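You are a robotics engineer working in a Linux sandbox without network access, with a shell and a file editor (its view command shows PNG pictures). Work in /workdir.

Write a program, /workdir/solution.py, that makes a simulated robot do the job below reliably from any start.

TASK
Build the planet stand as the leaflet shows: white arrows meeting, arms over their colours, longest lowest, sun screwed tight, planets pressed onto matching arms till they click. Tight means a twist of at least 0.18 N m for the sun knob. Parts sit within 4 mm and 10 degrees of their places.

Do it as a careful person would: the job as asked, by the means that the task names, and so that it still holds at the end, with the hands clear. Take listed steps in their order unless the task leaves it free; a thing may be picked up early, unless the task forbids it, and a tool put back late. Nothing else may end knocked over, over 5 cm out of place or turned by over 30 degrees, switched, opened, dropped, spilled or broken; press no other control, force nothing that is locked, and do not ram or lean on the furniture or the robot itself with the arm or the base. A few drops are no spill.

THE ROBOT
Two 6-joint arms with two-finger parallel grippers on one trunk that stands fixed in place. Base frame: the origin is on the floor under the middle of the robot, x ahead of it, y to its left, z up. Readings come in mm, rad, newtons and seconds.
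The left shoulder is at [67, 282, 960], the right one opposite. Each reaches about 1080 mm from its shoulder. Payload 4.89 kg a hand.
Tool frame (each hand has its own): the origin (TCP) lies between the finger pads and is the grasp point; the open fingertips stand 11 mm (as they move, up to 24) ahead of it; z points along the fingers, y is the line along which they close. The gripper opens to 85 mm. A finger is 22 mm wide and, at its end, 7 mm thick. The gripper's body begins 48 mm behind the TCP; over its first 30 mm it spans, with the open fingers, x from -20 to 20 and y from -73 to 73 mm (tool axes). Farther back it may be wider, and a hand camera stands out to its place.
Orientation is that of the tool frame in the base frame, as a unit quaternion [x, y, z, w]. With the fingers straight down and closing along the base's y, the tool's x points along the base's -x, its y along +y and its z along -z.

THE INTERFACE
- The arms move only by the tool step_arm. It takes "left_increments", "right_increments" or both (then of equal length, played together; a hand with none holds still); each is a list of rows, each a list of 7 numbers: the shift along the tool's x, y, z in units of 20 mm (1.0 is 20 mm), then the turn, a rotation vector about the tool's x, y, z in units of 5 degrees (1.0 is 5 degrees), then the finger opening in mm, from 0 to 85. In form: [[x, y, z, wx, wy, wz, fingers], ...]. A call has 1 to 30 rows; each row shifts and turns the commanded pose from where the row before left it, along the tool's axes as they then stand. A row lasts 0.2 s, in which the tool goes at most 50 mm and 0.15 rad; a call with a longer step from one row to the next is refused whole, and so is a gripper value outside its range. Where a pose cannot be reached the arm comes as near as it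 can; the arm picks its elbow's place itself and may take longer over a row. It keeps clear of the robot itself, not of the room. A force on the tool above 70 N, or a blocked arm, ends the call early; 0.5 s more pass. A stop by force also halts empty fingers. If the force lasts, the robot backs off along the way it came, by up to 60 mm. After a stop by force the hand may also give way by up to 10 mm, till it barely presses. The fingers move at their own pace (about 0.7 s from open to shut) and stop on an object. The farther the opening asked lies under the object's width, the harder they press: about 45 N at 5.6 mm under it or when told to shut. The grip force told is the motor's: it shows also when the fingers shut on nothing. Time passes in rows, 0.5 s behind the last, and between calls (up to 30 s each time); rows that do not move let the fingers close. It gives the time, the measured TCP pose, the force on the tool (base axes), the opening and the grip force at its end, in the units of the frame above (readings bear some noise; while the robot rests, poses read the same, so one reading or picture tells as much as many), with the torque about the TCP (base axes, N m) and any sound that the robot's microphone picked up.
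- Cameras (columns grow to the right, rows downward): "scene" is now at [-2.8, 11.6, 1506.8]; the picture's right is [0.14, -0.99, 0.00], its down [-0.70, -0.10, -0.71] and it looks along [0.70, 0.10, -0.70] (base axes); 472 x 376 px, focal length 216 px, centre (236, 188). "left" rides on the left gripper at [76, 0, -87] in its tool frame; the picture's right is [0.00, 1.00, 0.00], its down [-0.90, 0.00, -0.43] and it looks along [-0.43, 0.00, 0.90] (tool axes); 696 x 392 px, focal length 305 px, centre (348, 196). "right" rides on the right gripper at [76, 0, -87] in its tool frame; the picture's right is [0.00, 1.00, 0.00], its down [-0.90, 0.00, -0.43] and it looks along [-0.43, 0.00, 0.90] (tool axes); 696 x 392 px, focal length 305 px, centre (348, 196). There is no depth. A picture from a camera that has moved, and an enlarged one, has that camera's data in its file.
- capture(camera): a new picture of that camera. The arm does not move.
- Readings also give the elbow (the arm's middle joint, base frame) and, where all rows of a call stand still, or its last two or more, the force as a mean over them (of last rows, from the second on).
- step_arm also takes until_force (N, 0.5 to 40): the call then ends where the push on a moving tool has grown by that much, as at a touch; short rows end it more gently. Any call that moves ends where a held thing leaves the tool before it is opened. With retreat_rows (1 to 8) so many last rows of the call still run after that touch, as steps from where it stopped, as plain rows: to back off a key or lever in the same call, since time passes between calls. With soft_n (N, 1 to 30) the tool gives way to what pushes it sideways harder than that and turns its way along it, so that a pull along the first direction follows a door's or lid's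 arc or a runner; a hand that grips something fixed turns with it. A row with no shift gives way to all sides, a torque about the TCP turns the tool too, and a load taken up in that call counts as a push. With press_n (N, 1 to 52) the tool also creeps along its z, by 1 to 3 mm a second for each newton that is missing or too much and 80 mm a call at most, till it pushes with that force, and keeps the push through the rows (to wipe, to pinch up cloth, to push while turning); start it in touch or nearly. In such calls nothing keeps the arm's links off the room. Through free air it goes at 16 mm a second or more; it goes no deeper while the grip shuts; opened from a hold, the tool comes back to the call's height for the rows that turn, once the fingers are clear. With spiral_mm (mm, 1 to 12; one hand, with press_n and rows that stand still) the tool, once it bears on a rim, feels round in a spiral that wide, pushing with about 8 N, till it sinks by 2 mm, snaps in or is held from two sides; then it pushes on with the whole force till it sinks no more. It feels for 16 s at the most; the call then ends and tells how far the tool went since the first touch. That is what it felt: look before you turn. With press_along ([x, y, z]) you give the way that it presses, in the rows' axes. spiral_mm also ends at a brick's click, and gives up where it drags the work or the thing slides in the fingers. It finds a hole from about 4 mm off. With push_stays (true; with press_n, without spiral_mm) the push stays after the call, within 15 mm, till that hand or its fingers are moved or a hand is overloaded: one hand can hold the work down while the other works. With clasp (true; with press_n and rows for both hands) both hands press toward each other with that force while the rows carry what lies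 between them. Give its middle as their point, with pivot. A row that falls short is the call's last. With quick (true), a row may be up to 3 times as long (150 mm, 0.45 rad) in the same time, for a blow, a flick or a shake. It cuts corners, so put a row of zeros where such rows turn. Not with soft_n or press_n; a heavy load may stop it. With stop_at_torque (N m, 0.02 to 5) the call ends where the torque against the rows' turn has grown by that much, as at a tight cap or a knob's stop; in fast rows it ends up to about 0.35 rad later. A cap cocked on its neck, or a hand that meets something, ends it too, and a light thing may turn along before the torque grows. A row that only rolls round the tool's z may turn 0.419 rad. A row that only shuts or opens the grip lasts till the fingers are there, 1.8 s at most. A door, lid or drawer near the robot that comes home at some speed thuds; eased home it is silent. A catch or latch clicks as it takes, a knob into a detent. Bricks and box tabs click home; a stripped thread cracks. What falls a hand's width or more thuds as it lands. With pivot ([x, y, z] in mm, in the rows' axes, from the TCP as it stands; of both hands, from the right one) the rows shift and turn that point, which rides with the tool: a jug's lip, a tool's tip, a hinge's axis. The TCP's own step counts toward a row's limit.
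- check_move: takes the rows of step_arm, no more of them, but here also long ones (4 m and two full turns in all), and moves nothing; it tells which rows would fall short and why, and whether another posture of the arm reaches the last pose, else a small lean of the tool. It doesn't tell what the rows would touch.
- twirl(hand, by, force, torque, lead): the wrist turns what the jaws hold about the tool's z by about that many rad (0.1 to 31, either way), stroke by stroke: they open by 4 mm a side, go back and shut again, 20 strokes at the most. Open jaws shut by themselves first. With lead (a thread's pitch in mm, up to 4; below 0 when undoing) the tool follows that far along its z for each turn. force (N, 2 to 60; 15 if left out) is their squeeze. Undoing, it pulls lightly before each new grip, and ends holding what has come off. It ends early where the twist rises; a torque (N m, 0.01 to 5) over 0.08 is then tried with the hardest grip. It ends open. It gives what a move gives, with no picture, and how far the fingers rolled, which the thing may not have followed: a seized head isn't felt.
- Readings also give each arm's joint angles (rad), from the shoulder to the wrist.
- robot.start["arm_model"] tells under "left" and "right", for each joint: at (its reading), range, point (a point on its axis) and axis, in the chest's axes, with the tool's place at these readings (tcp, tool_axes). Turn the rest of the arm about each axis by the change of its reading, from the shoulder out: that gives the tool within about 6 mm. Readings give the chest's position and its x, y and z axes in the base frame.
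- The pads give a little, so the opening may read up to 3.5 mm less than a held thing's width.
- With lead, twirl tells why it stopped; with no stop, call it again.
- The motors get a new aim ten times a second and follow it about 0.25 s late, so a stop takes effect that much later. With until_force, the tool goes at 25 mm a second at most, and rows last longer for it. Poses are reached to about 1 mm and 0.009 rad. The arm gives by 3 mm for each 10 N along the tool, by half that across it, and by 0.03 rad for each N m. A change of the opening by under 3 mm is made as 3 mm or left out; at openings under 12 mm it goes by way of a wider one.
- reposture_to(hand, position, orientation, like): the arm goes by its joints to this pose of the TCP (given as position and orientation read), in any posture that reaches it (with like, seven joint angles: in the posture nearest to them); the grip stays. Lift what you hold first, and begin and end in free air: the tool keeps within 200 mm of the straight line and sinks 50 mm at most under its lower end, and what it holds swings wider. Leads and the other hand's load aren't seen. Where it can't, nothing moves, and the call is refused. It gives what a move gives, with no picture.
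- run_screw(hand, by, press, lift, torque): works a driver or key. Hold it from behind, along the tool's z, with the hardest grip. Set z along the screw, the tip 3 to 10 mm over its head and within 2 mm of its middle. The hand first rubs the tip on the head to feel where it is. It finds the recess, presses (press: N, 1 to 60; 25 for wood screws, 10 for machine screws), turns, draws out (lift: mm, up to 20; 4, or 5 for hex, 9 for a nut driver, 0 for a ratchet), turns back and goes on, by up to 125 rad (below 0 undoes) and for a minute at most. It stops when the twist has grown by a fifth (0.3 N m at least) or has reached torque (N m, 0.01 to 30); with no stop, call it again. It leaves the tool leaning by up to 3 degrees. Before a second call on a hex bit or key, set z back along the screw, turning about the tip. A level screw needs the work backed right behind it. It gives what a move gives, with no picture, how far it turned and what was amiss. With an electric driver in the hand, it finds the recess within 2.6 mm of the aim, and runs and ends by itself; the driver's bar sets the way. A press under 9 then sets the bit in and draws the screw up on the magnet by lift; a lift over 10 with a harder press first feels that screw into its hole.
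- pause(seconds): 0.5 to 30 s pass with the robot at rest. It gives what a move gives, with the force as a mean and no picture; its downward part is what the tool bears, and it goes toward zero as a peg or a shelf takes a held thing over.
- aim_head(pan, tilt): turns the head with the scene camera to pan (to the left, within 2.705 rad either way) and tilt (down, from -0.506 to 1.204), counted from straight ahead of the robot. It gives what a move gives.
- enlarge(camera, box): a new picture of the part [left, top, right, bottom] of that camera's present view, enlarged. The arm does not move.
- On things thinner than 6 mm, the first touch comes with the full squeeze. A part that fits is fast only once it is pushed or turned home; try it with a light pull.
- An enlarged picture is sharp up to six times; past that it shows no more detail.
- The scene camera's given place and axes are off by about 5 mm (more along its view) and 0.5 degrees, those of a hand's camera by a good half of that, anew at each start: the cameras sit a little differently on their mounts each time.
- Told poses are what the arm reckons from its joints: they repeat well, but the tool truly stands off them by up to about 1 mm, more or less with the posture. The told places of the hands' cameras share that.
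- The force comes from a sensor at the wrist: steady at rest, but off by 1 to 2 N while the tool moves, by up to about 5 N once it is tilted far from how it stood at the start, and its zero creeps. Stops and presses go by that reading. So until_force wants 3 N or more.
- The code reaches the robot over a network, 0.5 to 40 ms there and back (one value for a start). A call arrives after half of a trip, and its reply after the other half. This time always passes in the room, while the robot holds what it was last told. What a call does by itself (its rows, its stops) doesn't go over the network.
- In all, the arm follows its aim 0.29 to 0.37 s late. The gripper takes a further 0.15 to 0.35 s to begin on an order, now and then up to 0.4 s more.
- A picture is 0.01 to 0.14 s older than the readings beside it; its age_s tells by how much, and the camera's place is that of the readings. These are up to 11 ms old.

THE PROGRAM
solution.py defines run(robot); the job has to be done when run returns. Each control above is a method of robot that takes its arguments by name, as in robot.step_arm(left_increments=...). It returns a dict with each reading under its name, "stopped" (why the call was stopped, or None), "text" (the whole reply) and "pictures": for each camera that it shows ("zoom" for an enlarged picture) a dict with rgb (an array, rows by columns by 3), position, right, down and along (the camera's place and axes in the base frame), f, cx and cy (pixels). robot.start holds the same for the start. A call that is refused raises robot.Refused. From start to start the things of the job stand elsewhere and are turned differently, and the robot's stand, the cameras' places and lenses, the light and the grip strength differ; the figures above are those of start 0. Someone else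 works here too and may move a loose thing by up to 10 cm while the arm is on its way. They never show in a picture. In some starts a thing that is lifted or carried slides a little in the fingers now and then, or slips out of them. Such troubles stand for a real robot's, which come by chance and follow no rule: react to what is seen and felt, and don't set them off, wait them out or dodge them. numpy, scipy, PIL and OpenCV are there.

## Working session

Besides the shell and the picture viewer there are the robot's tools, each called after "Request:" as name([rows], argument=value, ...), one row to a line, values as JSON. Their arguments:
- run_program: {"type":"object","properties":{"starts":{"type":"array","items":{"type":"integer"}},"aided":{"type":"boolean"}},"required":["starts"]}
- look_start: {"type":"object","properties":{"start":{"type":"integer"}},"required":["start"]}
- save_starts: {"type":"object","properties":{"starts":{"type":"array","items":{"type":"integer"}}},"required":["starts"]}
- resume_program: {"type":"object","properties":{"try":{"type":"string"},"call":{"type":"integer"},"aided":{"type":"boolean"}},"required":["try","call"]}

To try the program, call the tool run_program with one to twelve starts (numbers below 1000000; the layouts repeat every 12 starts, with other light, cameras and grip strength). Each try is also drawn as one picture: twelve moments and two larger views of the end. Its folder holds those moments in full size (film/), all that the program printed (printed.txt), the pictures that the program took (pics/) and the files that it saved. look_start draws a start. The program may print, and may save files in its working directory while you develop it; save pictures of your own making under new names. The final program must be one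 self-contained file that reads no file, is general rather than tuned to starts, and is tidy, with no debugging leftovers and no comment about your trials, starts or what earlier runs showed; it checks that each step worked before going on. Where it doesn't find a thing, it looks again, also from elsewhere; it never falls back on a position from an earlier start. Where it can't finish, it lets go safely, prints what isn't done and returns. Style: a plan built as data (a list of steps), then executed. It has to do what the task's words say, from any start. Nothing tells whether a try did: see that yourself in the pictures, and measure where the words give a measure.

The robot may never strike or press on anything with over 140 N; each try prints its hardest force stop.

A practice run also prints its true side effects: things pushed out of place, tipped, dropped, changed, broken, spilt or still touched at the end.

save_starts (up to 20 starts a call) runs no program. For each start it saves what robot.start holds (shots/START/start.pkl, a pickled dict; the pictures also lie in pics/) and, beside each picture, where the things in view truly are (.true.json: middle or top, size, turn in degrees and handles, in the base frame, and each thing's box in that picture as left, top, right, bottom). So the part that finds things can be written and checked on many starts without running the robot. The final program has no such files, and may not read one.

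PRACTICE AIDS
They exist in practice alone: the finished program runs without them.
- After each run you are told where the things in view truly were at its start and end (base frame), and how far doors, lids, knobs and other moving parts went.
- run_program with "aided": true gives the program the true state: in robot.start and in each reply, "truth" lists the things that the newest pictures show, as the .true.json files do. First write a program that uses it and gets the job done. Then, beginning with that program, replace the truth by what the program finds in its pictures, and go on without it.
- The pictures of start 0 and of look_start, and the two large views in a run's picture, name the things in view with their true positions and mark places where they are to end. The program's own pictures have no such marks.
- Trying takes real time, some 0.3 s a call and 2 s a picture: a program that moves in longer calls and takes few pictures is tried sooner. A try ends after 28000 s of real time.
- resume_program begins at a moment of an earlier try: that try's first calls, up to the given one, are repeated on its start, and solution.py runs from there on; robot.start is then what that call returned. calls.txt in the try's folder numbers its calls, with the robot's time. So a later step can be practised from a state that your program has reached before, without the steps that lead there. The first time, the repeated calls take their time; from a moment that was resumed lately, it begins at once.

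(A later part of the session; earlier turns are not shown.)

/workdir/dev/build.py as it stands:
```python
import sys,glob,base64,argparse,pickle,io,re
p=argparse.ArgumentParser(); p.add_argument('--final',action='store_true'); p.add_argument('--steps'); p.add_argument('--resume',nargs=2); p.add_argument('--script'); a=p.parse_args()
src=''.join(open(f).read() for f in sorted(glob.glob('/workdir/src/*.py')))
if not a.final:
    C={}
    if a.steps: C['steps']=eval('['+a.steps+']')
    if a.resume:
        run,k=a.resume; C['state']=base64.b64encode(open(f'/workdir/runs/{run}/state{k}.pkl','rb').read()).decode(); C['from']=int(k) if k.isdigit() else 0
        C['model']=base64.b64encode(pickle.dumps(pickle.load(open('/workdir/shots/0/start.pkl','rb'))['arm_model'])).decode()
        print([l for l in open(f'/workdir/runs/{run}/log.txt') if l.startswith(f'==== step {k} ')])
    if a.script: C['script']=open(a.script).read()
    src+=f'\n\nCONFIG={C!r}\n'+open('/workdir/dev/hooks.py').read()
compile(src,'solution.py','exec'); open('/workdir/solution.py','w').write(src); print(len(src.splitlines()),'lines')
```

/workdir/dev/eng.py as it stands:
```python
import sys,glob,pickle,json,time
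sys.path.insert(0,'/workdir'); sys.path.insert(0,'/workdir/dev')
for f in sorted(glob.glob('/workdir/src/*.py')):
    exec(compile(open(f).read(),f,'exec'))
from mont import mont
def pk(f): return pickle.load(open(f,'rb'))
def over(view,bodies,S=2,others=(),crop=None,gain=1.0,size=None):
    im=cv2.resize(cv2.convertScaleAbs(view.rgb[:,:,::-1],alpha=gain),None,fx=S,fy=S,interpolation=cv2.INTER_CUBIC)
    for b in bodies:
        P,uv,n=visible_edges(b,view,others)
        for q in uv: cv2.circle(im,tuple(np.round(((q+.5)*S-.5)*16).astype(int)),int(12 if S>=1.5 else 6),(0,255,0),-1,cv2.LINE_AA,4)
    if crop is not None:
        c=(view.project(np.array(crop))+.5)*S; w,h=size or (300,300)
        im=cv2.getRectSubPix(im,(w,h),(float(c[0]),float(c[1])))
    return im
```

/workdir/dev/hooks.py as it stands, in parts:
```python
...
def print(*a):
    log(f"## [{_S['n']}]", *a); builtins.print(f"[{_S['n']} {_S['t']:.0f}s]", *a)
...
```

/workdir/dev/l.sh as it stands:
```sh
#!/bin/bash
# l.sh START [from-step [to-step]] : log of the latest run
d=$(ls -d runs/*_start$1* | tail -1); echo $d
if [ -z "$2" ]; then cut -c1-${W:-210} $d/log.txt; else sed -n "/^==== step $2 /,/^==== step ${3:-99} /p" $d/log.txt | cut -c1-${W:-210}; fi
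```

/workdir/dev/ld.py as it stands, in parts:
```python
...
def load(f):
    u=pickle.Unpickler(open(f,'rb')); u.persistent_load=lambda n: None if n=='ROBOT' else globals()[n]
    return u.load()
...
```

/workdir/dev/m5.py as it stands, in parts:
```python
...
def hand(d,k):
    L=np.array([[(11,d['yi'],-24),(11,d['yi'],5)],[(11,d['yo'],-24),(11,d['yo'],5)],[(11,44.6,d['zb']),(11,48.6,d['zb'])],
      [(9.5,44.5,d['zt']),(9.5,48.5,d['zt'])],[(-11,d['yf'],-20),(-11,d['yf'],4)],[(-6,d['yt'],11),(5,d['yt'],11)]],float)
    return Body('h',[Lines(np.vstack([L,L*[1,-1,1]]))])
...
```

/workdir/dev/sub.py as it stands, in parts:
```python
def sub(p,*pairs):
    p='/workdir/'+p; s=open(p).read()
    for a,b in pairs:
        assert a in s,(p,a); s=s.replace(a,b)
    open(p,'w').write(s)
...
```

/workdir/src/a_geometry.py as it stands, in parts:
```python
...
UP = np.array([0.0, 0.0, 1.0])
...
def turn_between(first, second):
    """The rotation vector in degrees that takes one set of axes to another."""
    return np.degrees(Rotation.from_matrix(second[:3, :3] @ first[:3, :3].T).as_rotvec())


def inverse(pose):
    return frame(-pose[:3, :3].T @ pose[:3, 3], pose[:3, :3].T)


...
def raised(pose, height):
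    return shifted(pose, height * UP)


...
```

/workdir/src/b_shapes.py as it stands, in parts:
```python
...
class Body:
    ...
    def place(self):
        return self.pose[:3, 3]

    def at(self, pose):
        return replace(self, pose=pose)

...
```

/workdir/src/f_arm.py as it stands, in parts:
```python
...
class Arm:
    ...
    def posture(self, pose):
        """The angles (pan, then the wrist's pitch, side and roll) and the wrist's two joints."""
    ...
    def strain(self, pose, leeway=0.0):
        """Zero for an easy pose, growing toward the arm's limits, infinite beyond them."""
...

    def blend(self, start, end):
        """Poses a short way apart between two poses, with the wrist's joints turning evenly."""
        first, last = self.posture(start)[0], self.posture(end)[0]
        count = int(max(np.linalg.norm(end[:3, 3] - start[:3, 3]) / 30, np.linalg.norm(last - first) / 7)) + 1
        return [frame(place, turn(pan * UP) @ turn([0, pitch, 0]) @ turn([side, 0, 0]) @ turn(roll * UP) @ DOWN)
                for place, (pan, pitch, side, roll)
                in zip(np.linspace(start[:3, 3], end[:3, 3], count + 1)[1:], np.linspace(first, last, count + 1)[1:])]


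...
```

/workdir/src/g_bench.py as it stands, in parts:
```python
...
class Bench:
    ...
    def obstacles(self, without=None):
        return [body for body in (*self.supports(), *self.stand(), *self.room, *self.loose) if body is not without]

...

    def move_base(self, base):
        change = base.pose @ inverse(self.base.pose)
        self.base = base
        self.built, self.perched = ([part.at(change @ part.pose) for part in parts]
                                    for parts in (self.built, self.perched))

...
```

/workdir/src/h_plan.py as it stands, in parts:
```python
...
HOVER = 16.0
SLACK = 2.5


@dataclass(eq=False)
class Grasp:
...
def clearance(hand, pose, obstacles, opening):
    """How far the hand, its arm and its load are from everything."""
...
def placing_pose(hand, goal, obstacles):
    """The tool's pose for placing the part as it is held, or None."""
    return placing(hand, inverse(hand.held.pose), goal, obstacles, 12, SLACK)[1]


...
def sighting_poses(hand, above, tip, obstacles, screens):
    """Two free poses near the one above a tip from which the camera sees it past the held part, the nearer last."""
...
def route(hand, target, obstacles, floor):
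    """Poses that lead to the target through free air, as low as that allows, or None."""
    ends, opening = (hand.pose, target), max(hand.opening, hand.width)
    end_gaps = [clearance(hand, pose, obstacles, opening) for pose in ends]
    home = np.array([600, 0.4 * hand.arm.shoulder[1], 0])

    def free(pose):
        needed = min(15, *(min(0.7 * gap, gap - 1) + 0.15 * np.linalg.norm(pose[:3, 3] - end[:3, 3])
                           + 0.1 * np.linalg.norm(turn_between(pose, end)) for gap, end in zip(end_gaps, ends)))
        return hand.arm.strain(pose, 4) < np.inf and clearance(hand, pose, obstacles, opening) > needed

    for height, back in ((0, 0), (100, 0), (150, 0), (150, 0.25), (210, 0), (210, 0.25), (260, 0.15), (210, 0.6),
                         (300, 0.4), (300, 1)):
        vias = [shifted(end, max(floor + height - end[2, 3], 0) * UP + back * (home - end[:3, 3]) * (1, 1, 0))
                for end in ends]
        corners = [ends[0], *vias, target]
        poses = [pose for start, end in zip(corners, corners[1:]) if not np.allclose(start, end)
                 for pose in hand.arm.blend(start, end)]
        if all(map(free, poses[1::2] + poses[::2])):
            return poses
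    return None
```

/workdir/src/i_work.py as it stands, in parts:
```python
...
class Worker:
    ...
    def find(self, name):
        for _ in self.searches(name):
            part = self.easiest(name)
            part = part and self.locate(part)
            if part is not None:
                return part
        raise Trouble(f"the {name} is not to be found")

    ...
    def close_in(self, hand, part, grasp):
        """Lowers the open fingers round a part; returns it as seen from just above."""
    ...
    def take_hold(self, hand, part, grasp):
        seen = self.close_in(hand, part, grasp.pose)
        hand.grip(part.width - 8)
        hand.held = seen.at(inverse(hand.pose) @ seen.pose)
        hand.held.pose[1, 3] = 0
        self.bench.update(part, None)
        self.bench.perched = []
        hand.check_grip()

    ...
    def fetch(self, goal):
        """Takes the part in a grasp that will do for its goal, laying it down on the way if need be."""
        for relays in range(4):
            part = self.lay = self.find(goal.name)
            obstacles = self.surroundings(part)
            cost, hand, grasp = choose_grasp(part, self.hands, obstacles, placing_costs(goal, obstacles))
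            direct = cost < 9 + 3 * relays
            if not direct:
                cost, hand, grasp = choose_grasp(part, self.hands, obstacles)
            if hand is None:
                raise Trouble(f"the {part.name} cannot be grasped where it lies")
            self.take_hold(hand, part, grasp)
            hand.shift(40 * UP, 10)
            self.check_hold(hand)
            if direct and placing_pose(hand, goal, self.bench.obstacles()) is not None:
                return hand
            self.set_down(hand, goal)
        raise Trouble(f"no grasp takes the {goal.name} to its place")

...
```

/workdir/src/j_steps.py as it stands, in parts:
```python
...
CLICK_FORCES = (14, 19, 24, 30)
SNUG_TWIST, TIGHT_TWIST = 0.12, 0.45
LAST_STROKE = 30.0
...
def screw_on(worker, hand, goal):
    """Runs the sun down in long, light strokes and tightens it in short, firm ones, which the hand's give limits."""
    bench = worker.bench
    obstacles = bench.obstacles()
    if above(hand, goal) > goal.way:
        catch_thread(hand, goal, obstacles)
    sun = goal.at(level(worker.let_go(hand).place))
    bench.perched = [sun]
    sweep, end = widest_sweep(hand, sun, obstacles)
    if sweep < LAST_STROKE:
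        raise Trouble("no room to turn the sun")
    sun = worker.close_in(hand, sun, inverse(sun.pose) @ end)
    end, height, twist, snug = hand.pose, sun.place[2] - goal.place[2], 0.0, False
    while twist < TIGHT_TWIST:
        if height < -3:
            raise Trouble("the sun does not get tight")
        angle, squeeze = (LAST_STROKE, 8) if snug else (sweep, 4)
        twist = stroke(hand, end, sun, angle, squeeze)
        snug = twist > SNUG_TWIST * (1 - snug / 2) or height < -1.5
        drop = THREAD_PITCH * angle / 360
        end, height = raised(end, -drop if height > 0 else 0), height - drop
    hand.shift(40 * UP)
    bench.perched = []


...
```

```bash
cd /workdir; ls runs | tail -5; W=190 dev/l.sh 0 15 16 | grep -v "^   fit.*tray" | head -70; cat dev/ld.py | head -60
```

```text
022_start0
023_start0
024_start8
025_start0
026_start0
runs/026_start0
==== step 15 orange planet call 484 time 1055.8
485 1061s l travel<go_and_look<locate n=20  879.6 529.3 852.3 F 0.1 -1.0 0.1 T 0.11 0.03 0.0 w 36.1 0.1  
486 1062s l rest<grip<go_and_look<locate n=1  879.5 529.6 852.1 F 0.5 0.3 0.2 T -0.05 0.07 -0.01 w 85.1 0.0  
   fit31 locate orange planet q=0.99 at [888.98 532.26 756.29] d [ 0.36 -0.74 -0.97] rot [-38.62 -79.4    5.16] tilt 88.3 yaw 64.2
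   grasp orange planet inf None None 4.0s
   grasp orange planet 3.45 left (90, -30) 1.2s
489 1071s l travel<close_in<take_hold n=10  890.0 531.6 810.1 F 0.3 0.3 0.0 T -0.08 0.08 -0.01 w 44.4 0.1  
   fit32 close_in orange planet q=0.96 at [889.09 532.7  757.11] d [0.11 0.44 0.82] rot [-0.03 -0.01 -0.74] tilt 88.3 yaw 63.5
491 1073s l settle<close_in n=2  889.0 532.7 785.3 F 0.1 0.1 0.1 T -0.01 0.04 -0.01 w 44.4 0.1  
492 1074s l close_in<take_hold n=4 {'until_force': 5} 889.2 531.9 770.7 F 0.5 0.1 -0.3 T -0.05 0.07 -0.01 w 44.4 0.0  
493 1076s l rest<grip<take_hold<fetch n=1  889.2 532.0 770.8 F 0.4 0.2 2.5 T -0.05 0.08 0.0 w 33.1 43.3  
494 1078s l shift<fetch n=5  889.1 531.7 809.8 F 0.3 -0.1 -1.4 T 0.03 0.06 -0.02 w 33.1 42.9  
   fit33 check_hold orange planet q=0.85 at [888.7  531.69 795.04] d [-0.01 -0.49 -1.07] rot [-0.08 -0.16 -0.25] tilt 88.5 yaw 63.6
496 1095s l travel<set_down<fetch n=26  691.4 -6.4 813.5 F 0.0 0.8 -0.9 T -0.1 0.01 -0.01 w 33.1 43.2  
497 1096s l settle<travel n=1  688.0 -6.5 811.0 F 0.0 0.2 -0.6 T -0.03 0.03 -0.01 w 33.1 43.5  
498 1098s l set_down<fetch n=8 {'until_force': 4} 688.0 -5.8 779.7 F 0.3 0.1 1.0 T -0.03 0.02 -0.02 w 33.1 43.0 stopped in row 8 (left hand): FORCE 
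499 1099s l rest<grip<let_go<set_down n=1  688.0 -5.7 779.7 F 0.1 0.0 0.4 T -0.02 0.02 -0.02 w 44.4 0.1  
500 1100s l shift<let_go n=3  687.8 -5.8 819.7 F 0.0 0.0 -0.2 T -0.01 0.0 -0.02 w 44.4 0.0  
501 1106s l travel<park<travel n=20  399.7 410.1 1089.0 F 0.8 0.2 0.1 T -0.03 0.12 0.01 w 44.4 0.0  
502 1110s r travel<go_and_look<locate n=18  680.4 -12.4 858.2 F 0.7 -1.3 0.8 T 0.19 0.1 0.0 w 85.1 0.1  
   fit35 locate orange planet q=0.82 at [687.5   -5.88 765.31] d [ 1.    0.08 -0.96] rot [ 74.92 -45.58  -1.65] tilt 87.7 yaw -31.0
   grasp orange planet 3.88 right (50, 180) 4.6s
505 1122s r travel<close_in<take_hold n=25  683.8 -13.2 816.1 F 1.9 -0.7 0.9 T -0.01 0.26 0.24 w 43.9 0.1  
   fit36 close_in orange planet q=0.89 at [687.08  -5.5  763.68] d [-0.42  0.38 -1.63] rot [ 0.46 -0.27  0.51] tilt 88.2 yaw -30.8
507 1123s r settle<close_in n=2  682.3 -12.1 788.3 F 2.3 -0.2 0.6 T -0.04 0.29 0.24 w 43.9 0.0  
508 1124s r close_in<take_hold n=4 {'until_force': 5} 682.3 -12.8 774.2 F 2.0 -0.6 0.8 T -0.02 0.25 0.23 w 43.9 0.2  
509 1126s r rest<grip<take_hold<fetch n=1  682.1 -12.9 774.6 F 2.1 -0.6 0.6 T 0.01 0.25 0.24 w 32.4 43.8  
510 1128s r shift<fetch n=5  682.6 -12.8 814.2 F 2.5 -0.5 -0.9 T 0.06 0.28 0.25 w 32.4 43.1  
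   fit37 check_hold orange planet q=0.81 at [687.15  -5.74 803.46] d [-0.3  -0.42  0.18] rot [-0.44  0.27 -0.13] tilt 87.7 yaw -30.6
   fit38 check_hold orange planet q=0.81 at [687.14  -5.74 803.52] d [-0.31 -0.42  0.24] rot [-0.49  0.3  -0.14] tilt 87.6 yaw -30.6
   fit39 check_hold orange planet q=0.85 at [687.13  -5.77 803.5 ] d [-0.32 -0.46  0.22] rot [-0.56  0.34 -0.13] tilt 87.6 yaw -30.6
512 1136s r travel<line_up n=30  827.2 -30.2 959.1 F 2.7 -0.7 -0.5 T 0.03 0.27 0.33 w 32.4 43.9  
513 1138s r travel<line_up n=9  947.4 21.7 921.9 F 3.2 -0.7 -0.1 T 0.01 0.32 0.4 w 32.4 43.5  
515 1141s r shift<travel n=3 {'until_force': 8} 948.0 21.6 961.4 F 3.2 -1.0 -0.4 T 0.06 0.31 0.42 w 32.4 43.4  
## [515] orange planet: no free way for the arm
516 1143s r rest<get_clear n=3  948.0 21.6 961.6 F 3.1 -1.0 -0.6 T 0.09 0.3 0.4 w 32.4 43.7  
517 1144s r shift<get_clear n=1 {'until_force': 12} 947.9 21.5 979.1 F 3.6 -1.1 -0.7 T 0.1 0.33 0.45 w 32.4 43.7  
   fit40 check_hold orange planet q=0.83 at [951.17  30.99 969.73] d [ 0.74  0.45 -0.94] rot [ 0.78 -0.18 -0.  ] tilt 0.8 yaw -165.3
519 1158s r travel<set_down<get_clear n=14  698.8 -244.5 806.8 F 0.5 -1.9 -0.4 T 0.25 0.09 -0.22 w 32.4 43.8  
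520 1161s r set_down<get_clear n=8 {'until_force': 4} 698.7 -244.0 774.5 F 0.7 -1.4 2.1 T 0.24 -0.04 -0.19 w 32.4 44.3 stopped in row 8 (right hand): FORCE 
521 1162s r rest<grip<let_go<set_down n=1  698.7 -244.0 774.5 F 0.3 -1.5 1.1 T 0.23 -0.03 -0.2 w 43.9 0.1  
522 1163s r shift<let_go n=3  698.1 -244.5 814.2 F 0.4 -2.1 0.3 T 0.29 0.05 -0.25 w 43.9 0.2  
523 1167s r travel<park<travel n=15  399.5 -410.1 1088.5 F 0.7 -1.1 0.3 T 0.16 0.13 -0.01 w 43.9 0.0  
524 1172s l travel<go_and_look<measure_base n=19  829.2 100.7 978.2 F 0.1 -0.2 0.3 T 0.03 0.04 -0.04 w 44.4 0.0  
525 1173s l rest<grip<go_and_look<measure_base n=1  829.4 100.4 977.7 F 0.3 0.1 -0.2 T -0.02 0.06 -0.01 w 85.1 0.1  
   fit41 spot_base marble q=0.82 at [860.74  82.66 771.35] d [ 0.05  0.29 -0.68] rot [-0.  0.  0.] tilt 0.0 yaw 0.0
   fit42 measure_base base q=0.83 at [860.31  82.96 772.09] d [-0.43  0.31  0.73] rot [ 0.   -0.   -0.19] tilt 0.0 yaw 89.8
529 1179s l travel<park<travel n=19  399.6 408.9 1090.5 F 0.2 -0.1 -0.1 T 0.03 0.06 0.01 w 85.1 0.0  
530 1182s r travel<go_and_look<locate n=14  683.1 -252.0 858.2 F 0.6 -1.1 0.4 T 0.16 0.09 -0.01 w 43.9 0.0  
531 1184s r rest<grip<go_and_look<locate n=1  682.9 -252.3 858.0 F 0.4 -1.4 -0.2 T 0.18 0.07 0.0 w 84.9 0.0  
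   fit44 locate orange planet q=0.80 at [ 691.56 -246.66  763.82] d [ 0.71 -0.14 -2.44] rot [-36.08  83.34  -8.64] tilt 90.7 yaw -73.4
   grasp orange planet 4.03 right (60, 180) 2.8s
534 1189s r travel<close_in<take_hold n=5  697.6 -244.8 816.4 F 0.1 -1.4 1.0 T 0.24 -0.03 -0.15 w 43.9 0.1  
   fit45 close_in orange planet q=0.94 at [ 691.08 -246.77  765.11] d [-0.48 -0.12  1.28] rot [ 0.27 -0.83 -0.06] tilt 89.8 yaw -71.9
536 1190s r settle<close_in n=2  698.6 -244.7 790.5 F 0.0 -1.5 0.8 T 0.23 -0.02 -0.16 w 43.9 0.1  
537 1192s r close_in<take_hold n=4 {'until_force': 5} 697.3 -245.1 776.8 F 0.0 -1.6 1.3 T 0.25 -0.06 -0.16 w 43.9 0.1  
538 1194s r rest<grip<take_hold<fetch n=1  697.4 -245.1 777.0 F -0.2 -1.2 1.1 T 0.2 -0.07 -0.13 w 32.4 43.8  
539 1196s r shift<fetch n=5  697.9 -244.9 817.1 F 0.1 -1.5 -0.4 T 0.22 0.03 -0.18 w 32.4 43.6  
   fit46 check_hold orange planet q=0.79 at [ 691.29 -246.81  804.12] d [-0.31 -0.16 -1.09] rot [-0.13  0.41 -0.19] tilt 90.3 yaw -72.8
   fit47 check_hold orange planet q=0.85 at [ 691.35 -246.83  803.82] d [-0.25 -0.18 -1.38] rot [-0.1   0.31 -0.33] tilt 90.1 yaw -72.8
   fit48 check_hold orange planet q=0.83 at [ 691.51 -246.89  803.37] d [-0.09 -0.24 -1.84] rot [ 0.2  -0.58 -0.68] tilt 89.2 yaw -71.4
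541 1201s r travel<line_up n=14  915.2 5.0 894.4 F 3.8 -1.0 -0.3 T 0.03 0.29 0.54 w 32.4 43.4  
542 1202s r settle<travel n=1  918.5 5.1 896.6 F 3.6 -0.8 -0.7 T 0.07 0.27 0.5 w 32.4 42.8  
544 1204s r shift<travel n=3 {'until_force': 8} 917.8 4.9 936.2 F 3.8 -0.3 -0.9 T 0.05 0.27 0.51 w 32.4 43.4  
## [544] orange planet: no free way for the arm
545 1206s r rest<get_clear n=3  917.8 4.9 936.0 F 3.7 0.0 -0.6 T -0.01 0.28 0.49 w 32.4 42.9  
546 1208s r shift<get_clear n=3 {'until_force': 12} 917.8 4.5 980.2 F 3.6 -1.2 -1.0 T 0.13 0.26 0.51 w 32.4 43.7  
   fit49 check_hold orange planet q=0.85 at [921.95  16.49 972.2 ] d [ 0.84  0.59 -0.67] rot [ 2.95 -0.71  0.  ] tilt 3.0 yaw 44.5
548 1224s r travel<set_down<get_clear n=18  699.0 -216.0 806.1 F 0.1 -2.2 -0.6 T 0.31 0.03 -0.22 w 32.4 43.6  
from dims import *
import io
from PIL import Image
def load(f):
    u=pickle.Unpickler(open(f,'rb')); u.persistent_load=lambda n: None if n=='ROBOT' else globals()[n]
    return u.load()
def asview(d):
    v=View.__new__(View); v.blockers=[]; v.__dict__.update(d); v.rgb=v.rgb.astype(np.float32)
    logs=np.log(cv2.GaussianBlur(v.rgb,(0,0),.8)+25); v.tones=logs@np.array([[0.33,1.5,0],[0.33,-1.5,1.2],[0.33,0,-1.2]],np.float32); return v
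def picview(f,corr=np.eye(4)):
    d=json.load(open(f[:-4]+'.json')); d['rgb']=np.array(Image.open(f).convert('RGB')); return View(d,corr)
np.set_printoptions(precision=2,suppress=True,linewidth=200)
```

```bash
cd /workdir; cat dev/dims.py | head -20; cat > /tmp/t1.py <<'E'
import sys; sys.path.insert(0,'/workdir/dev')
from ld import *
R='/workdir/runs/026_start0/'
worker,n,parts=load(R+'state15.pkl')
ft=np.loadtxt(R+'ft.txt')
def setpose(h,n):
    r=ft[(ft[:,0]==n)&(ft[:,2]==(h.side=='right'))][0]
    h.reply=dict(h.reply); s=h.side
    h.reply[s+'_position']=r[3:6]; h.reply[s+'_orientation']=r[6:10]; h.reply[s+'_width']=r[16]
h=worker.hands[1]; b=worker.bench
for fitn,n0,n1 in ((39,510,513),(48,539,542)):
    name,body,views,a,res=load(R+f'fits/{fitn:03d}.pkl')
    setpose(h,n0); h.held=res[0].at(inverse(h.pose)@res[0].pose); h.opening=26
    b.loose=[p for p in b.loose if p.name!='orange planet']
    goal=parts[15].at(b.base.pose@parts[15].pose)
    obs=b.obstacles()
    pose=placing_pose(h,goal,obs)
    holder=[x for x in b.built if x.name=='orange arm'][0]
    tip=goal.place+(goal.way-goal.depth)*UP
    ab=raised(pose,goal.way+HOVER)
    st=sighting_poses(h,ab,tip,obs,[p for p in b.built if p is not holder])
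    for p in st+[ab]: print(p[:3,3],h.arm.posture(p)[0],h.arm.strain(p),h.arm.strain(p,4),clearance(h,p,obs,32.4))
    setpose(h,n1); print('now',h.pose[:3,3],h.arm.posture(h.pose)[0],h.arm.strain(h.pose,4),clearance(h,h.pose,obs,32.4))
    for t in st[1:]+[ab]:
        print(route(h,t,obs,b.floor) is not None,[ (round(clearance(h,p,obs,32.4),1),round(h.arm.strain(p,4),2)) for p in h.arm.blend(h.pose,t)])
E
python3 dev/build.py --final >/dev/null; python3 /tmp/t1.py
```

```text
from eng import *
def fitdims(make,d0,items,iters=12,sig=None,spread=(3,3,3,10,10,5),span=10,others=(),anchor=0):
    """make(d,key)->Body; items: list of [key,pose,views(,spread)]"""
    names=list(d0); d=dict(d0); n=len(names); tot=np.zeros(n+6*len(items))
    for it in range(iters):
        w0=max(1.8,span*0.5*0.7**it); J=[];M=[];T=[]
        for k,item in enumerate(items):
            key,pose,views=item[:3]; b=make(d,key).at(pose)
            bs=[make({**d,nm:d[nm]+1e-3},key) for nm in names]
            for v in views:
                eye=carry(inverse(pose),v.eye); sp=max(.5,5/v.pixels_per_mm(b.place))+1.234e-2
                E=lambda bb:np.vstack([s.edges(eye,sp) for s in bb.solids])
                e=E(b); P=carry(pose,e[:,:3]); uv=v.project(P); al=v.project(P+.1*e[:,3:]@pose[:3,:3].T)-uv
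                keep=v.shows(uv,4)&(np.linalg.norm(al,axis=1)>.02*v.pixels_per_mm(b.place)); keep[keep]=~hidden(P[keep],v.eye,[b,*others])
                nr=unit(al)[:,::-1]*[1,-1]; j=np.zeros((len(e),n+6*len(items)))
                for i,bb in enumerate(bs):
                    e2=E(bb)
                    if len(e2)==len(e): j[:,i]=((v.project(carry(pose,e2[:,:3]))-uv)*nr).sum(1)/1e-3
                for i,st in enumerate(np.eye(6)): j[:,n+6*k+i]=((v.project(carry(nudged(pose,.01*st),e[:,:3]))-uv)*nr).sum(1)/.01
                uv,nr,j=uv[keep],nr[keep],j[keep]
[917.5    5.89 897.54] [  7.79 -24.48  45.13  56.94] 0.23233675691769093 0.23233675691769093 6.36027250509801
[947.3   20.75 882.54] [  8.5  -25.11  44.83  56.04] 0.4487222572489773 0.4487222572489773 6.288045572584679
[947.3   20.75 882.54] [  8.5  -25.11  44.83  56.04] 0.4487222572489773 0.4487222572489773 6.288045572584679
now [947.4  21.7 921.9] [  8.51 -25.28  45.09  55.68] 0.49557811450633976 6.283290839688789
True [(np.float64(6.3), np.float64(0.47)), (np.float64(6.3), np.float64(0.45))]
True [(np.float64(6.3), np.float64(0.47)), (np.float64(6.3), np.float64(0.45))]
[916.21   2.98 895.61] [  6.3  -31.32  52.59  52.93] 0.4286364021999844 0.4286364021999844 8.874960468414258
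[946.09  17.67 880.61] [  7.06 -32.16  52.19  51.87] 0.519120369342463 0.519120369342463 7.577084713860586
[946.09  17.67 880.61] [  7.06 -32.16  52.19  51.87] 0.519120369342463 0.519120369342463 7.577084713860586
now [918.5   5.1 896.6] [  6.31 -32.68  53.3   51.38] 0.45210444160621344 7.017200832927916
False [(np.float64(1.6), np.float64(0.44)), (np.float64(7.6), np.float64(0.52))]
False [(np.float64(1.6), np.float64(0.44)), (np.float64(7.6), np.float64(0.52))]
```

```bash
cd /workdir; cat > /tmp/p1.py <<'E'
import sys; sys.path.insert(0,'/workdir/dev')
from sub import *
sub('src/j_steps.py','SNUG_TWIST, TIGHT_TWIST = 0.12, 0.45','SNUG_TWIST, TIGHT_TWIST = 0.12, 0.28')
sub('src/j_steps.py','''    end, height, twist, snug = hand.pose, sun.place[2] - goal.place[2], 0.0, False
    while twist < TIGHT_TWIST:''','''    end, height, snug, tight_strokes = hand.pose, sun.place[2] - goal.place[2], False, 0
    while tight_strokes < 3:''')
sub('src/j_steps.py','''        snug = twist > SNUG_TWIST * (1''','''        tight_strokes = tight_strokes + 1 if snug and twist > TIGHT_TWIST else 0
        snug = twist > SNUG_TWIST * (1''')
sub('src/f_arm.py','''    def blend(self, start, end):
        """Poses a short way apart between two poses, with the wrist's joints turning evenly."""''','''    def blend(self, start, end, step=30.0):
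        """Poses a step apart between two poses, with the wrist's joints turning evenly."""''')
sub('src/f_arm.py','''np.linalg.norm(end[:3, 3] - start[:3, 3]) / 30, np.linalg.norm(last - first) / 7)) + 1''','''np.linalg.norm(end[:3, 3] - start[:3, 3]), 4.3 * np.linalg.norm(last - first)) / step) + 1''')
sub('src/h_plan.py','''    """Poses that lead to the target through free air, as low as that allows, or None."""''','''    """Poses that lead to the target through free air, as low as that allows and in short steps if it is narrow."""''')
sub('src/h_plan.py','''    def free(pose):
        needed = min(15, *(min(0.7 * gap, gap - 1) + 0.15 * np.linalg.norm(pose[:3, 3] - end[:3, 3])
                           + 0.1 * np.linalg.norm(turn_between(pose, end)) for gap, end in zip(end_gaps, ends)))
        return hand.arm.strain(pose, 4) < np.inf and clearance(hand, pose, obstacles, opening) > needed

    for height, back in ((0, 0), (100, 0), (150, 0), (150, 0.25), (210, 0), (210, 0.25), (260, 0.15), (210, 0.6),
                         (300, 0.4), (300, 1)):''','''    def free(pose, margin):
        needed = min(margin, *(min(0.7 * gap, gap - 1) + 0.15 * np.linalg.norm(pose[:3, 3] - end[:3, 3])
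                               + 0.1 * np.linalg.norm(turn_between(pose, end)) for gap, end in zip(end_gaps, ends)))
        return hand.arm.strain(pose, 4) < np.inf and clearance(hand, pose, obstacles, opening) > needed

    for (margin, step), (height, back) in product(((15, 30), (4, 12)), DETOURS):''')
sub('src/h_plan.py','''hand.arm.blend(start, end)]
        if all(map(free, poses[1::2] + poses[::2])):''','''hand.arm.blend(start, end, step)]
        if all(free(pose, margin) for pose in poses[1::2] + poses[::2]):''')
sub('src/h_plan.py','''SLACK = 2.5
''','''SLACK = 2.5
DETOURS = ((0, 0), (100, 0), (150, 0), (150, 0.25), (210, 0), (210, 0.25), (260, 0.15), (210, 0.6), (300, 0.4), (300, 1))
''')
sub('src/g_bench.py','''    def move_base(self, base):
''','''    def move_base(self, base):
        if self.built:
            base = base.at(raised(base.pose, self.base.place[2] - base.place[2]))
''')
sub('src/i_work.py','''            part = self.lay = self.find(goal.name)''','''            part = self.find(goal.name)''')
sub('src/i_work.py','''        seen = self.close_in(hand, part, grasp.pose)
''','''        seen = self.lay = self.close_in(hand, part, grasp.pose)
''')
E
cat dev/sub.py; python3 /tmp/p1.py; python3 dev/build.py --final; python3 /tmp/t1.py | grep -E "^(True|False)"; python3 dev/build.py
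```

```text
def sub(p,*pairs):
    p='/workdir/'+p; s=open(p).read()
    for a,b in pairs:
        assert a in s,(p,a); s=s.replace(a,b)
    open(p,'w').write(s)
def between(p,a,b,new):
    p='/workdir/'+p; s=open(p).read(); i=s.index(a); j=s.index(b,i) if b else len(s)
    open(p,'w').write(s[:i]+new+s[j:])
1827 lines
True [(np.float64(6.3), np.float64(0.47)), (np.float64(6.3), np.float64(0.45))]
True [(np.float64(6.3), np.float64(0.47)), (np.float64(6.3), np.float64(0.45))]
False [(np.float64(1.6), np.float64(0.44)), (np.float64(7.6), np.float64(0.52))]
False [(np.float64(1.6), np.float64(0.44)), (np.float64(7.6), np.float64(0.52))]
1946 lines
Traceback (most recent call last):
  File "/tmp/p1.py", line 3, in <module>
    sub('src/j_steps.py','SNUG_TWIST, TIGHT_TWIST = 0.12, 0.45','SNUG_TWIST, TIGHT_TWIST = 0.12, 0.28')
    ~~~^^^^^^^^^^^^^^^^^^^^^^^^^^^^^^^^^^^^^^^^^^^^^^^^^^^^^^^^^^^^^^^^^^^^^^^^^^^^^^^^^^^^^^^^^^^^^^^^
  File "/workdir/dev/sub.py", line 3, in sub
    for a,b in pairs:
        ^^^
ValueError: too many values to unpack (expected 2)
```

```bash
cd /workdir; cat >> dev/sub.py <<'E'
def rep(p,a,b): sub(p,(a,b))
E
sed -i 's/^sub(/rep(/' /tmp/p1.py; python3 /tmp/p1.py; python3 dev/build.py --final; time python3 /tmp/t1.py | grep -E "^(True|False)"; python3 dev/build.py
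```

```text
1830 lines
True [(np.float64(6.3), np.float64(0.47)), (np.float64(6.3), np.float64(0.45))]
True [(np.float64(6.3), np.float64(0.47)), (np.float64(6.3), np.float64(0.45))]
True [(np.float64(1.6), np.float64(0.44)), (np.float64(7.6), np.float64(0.52))]
True [(np.float64(1.6), np.float64(0.44)), (np.float64(7.6), np.float64(0.52))]
1949 lines
real	0m2.880s
user	0m2.947s
sys	0m0.063s
```

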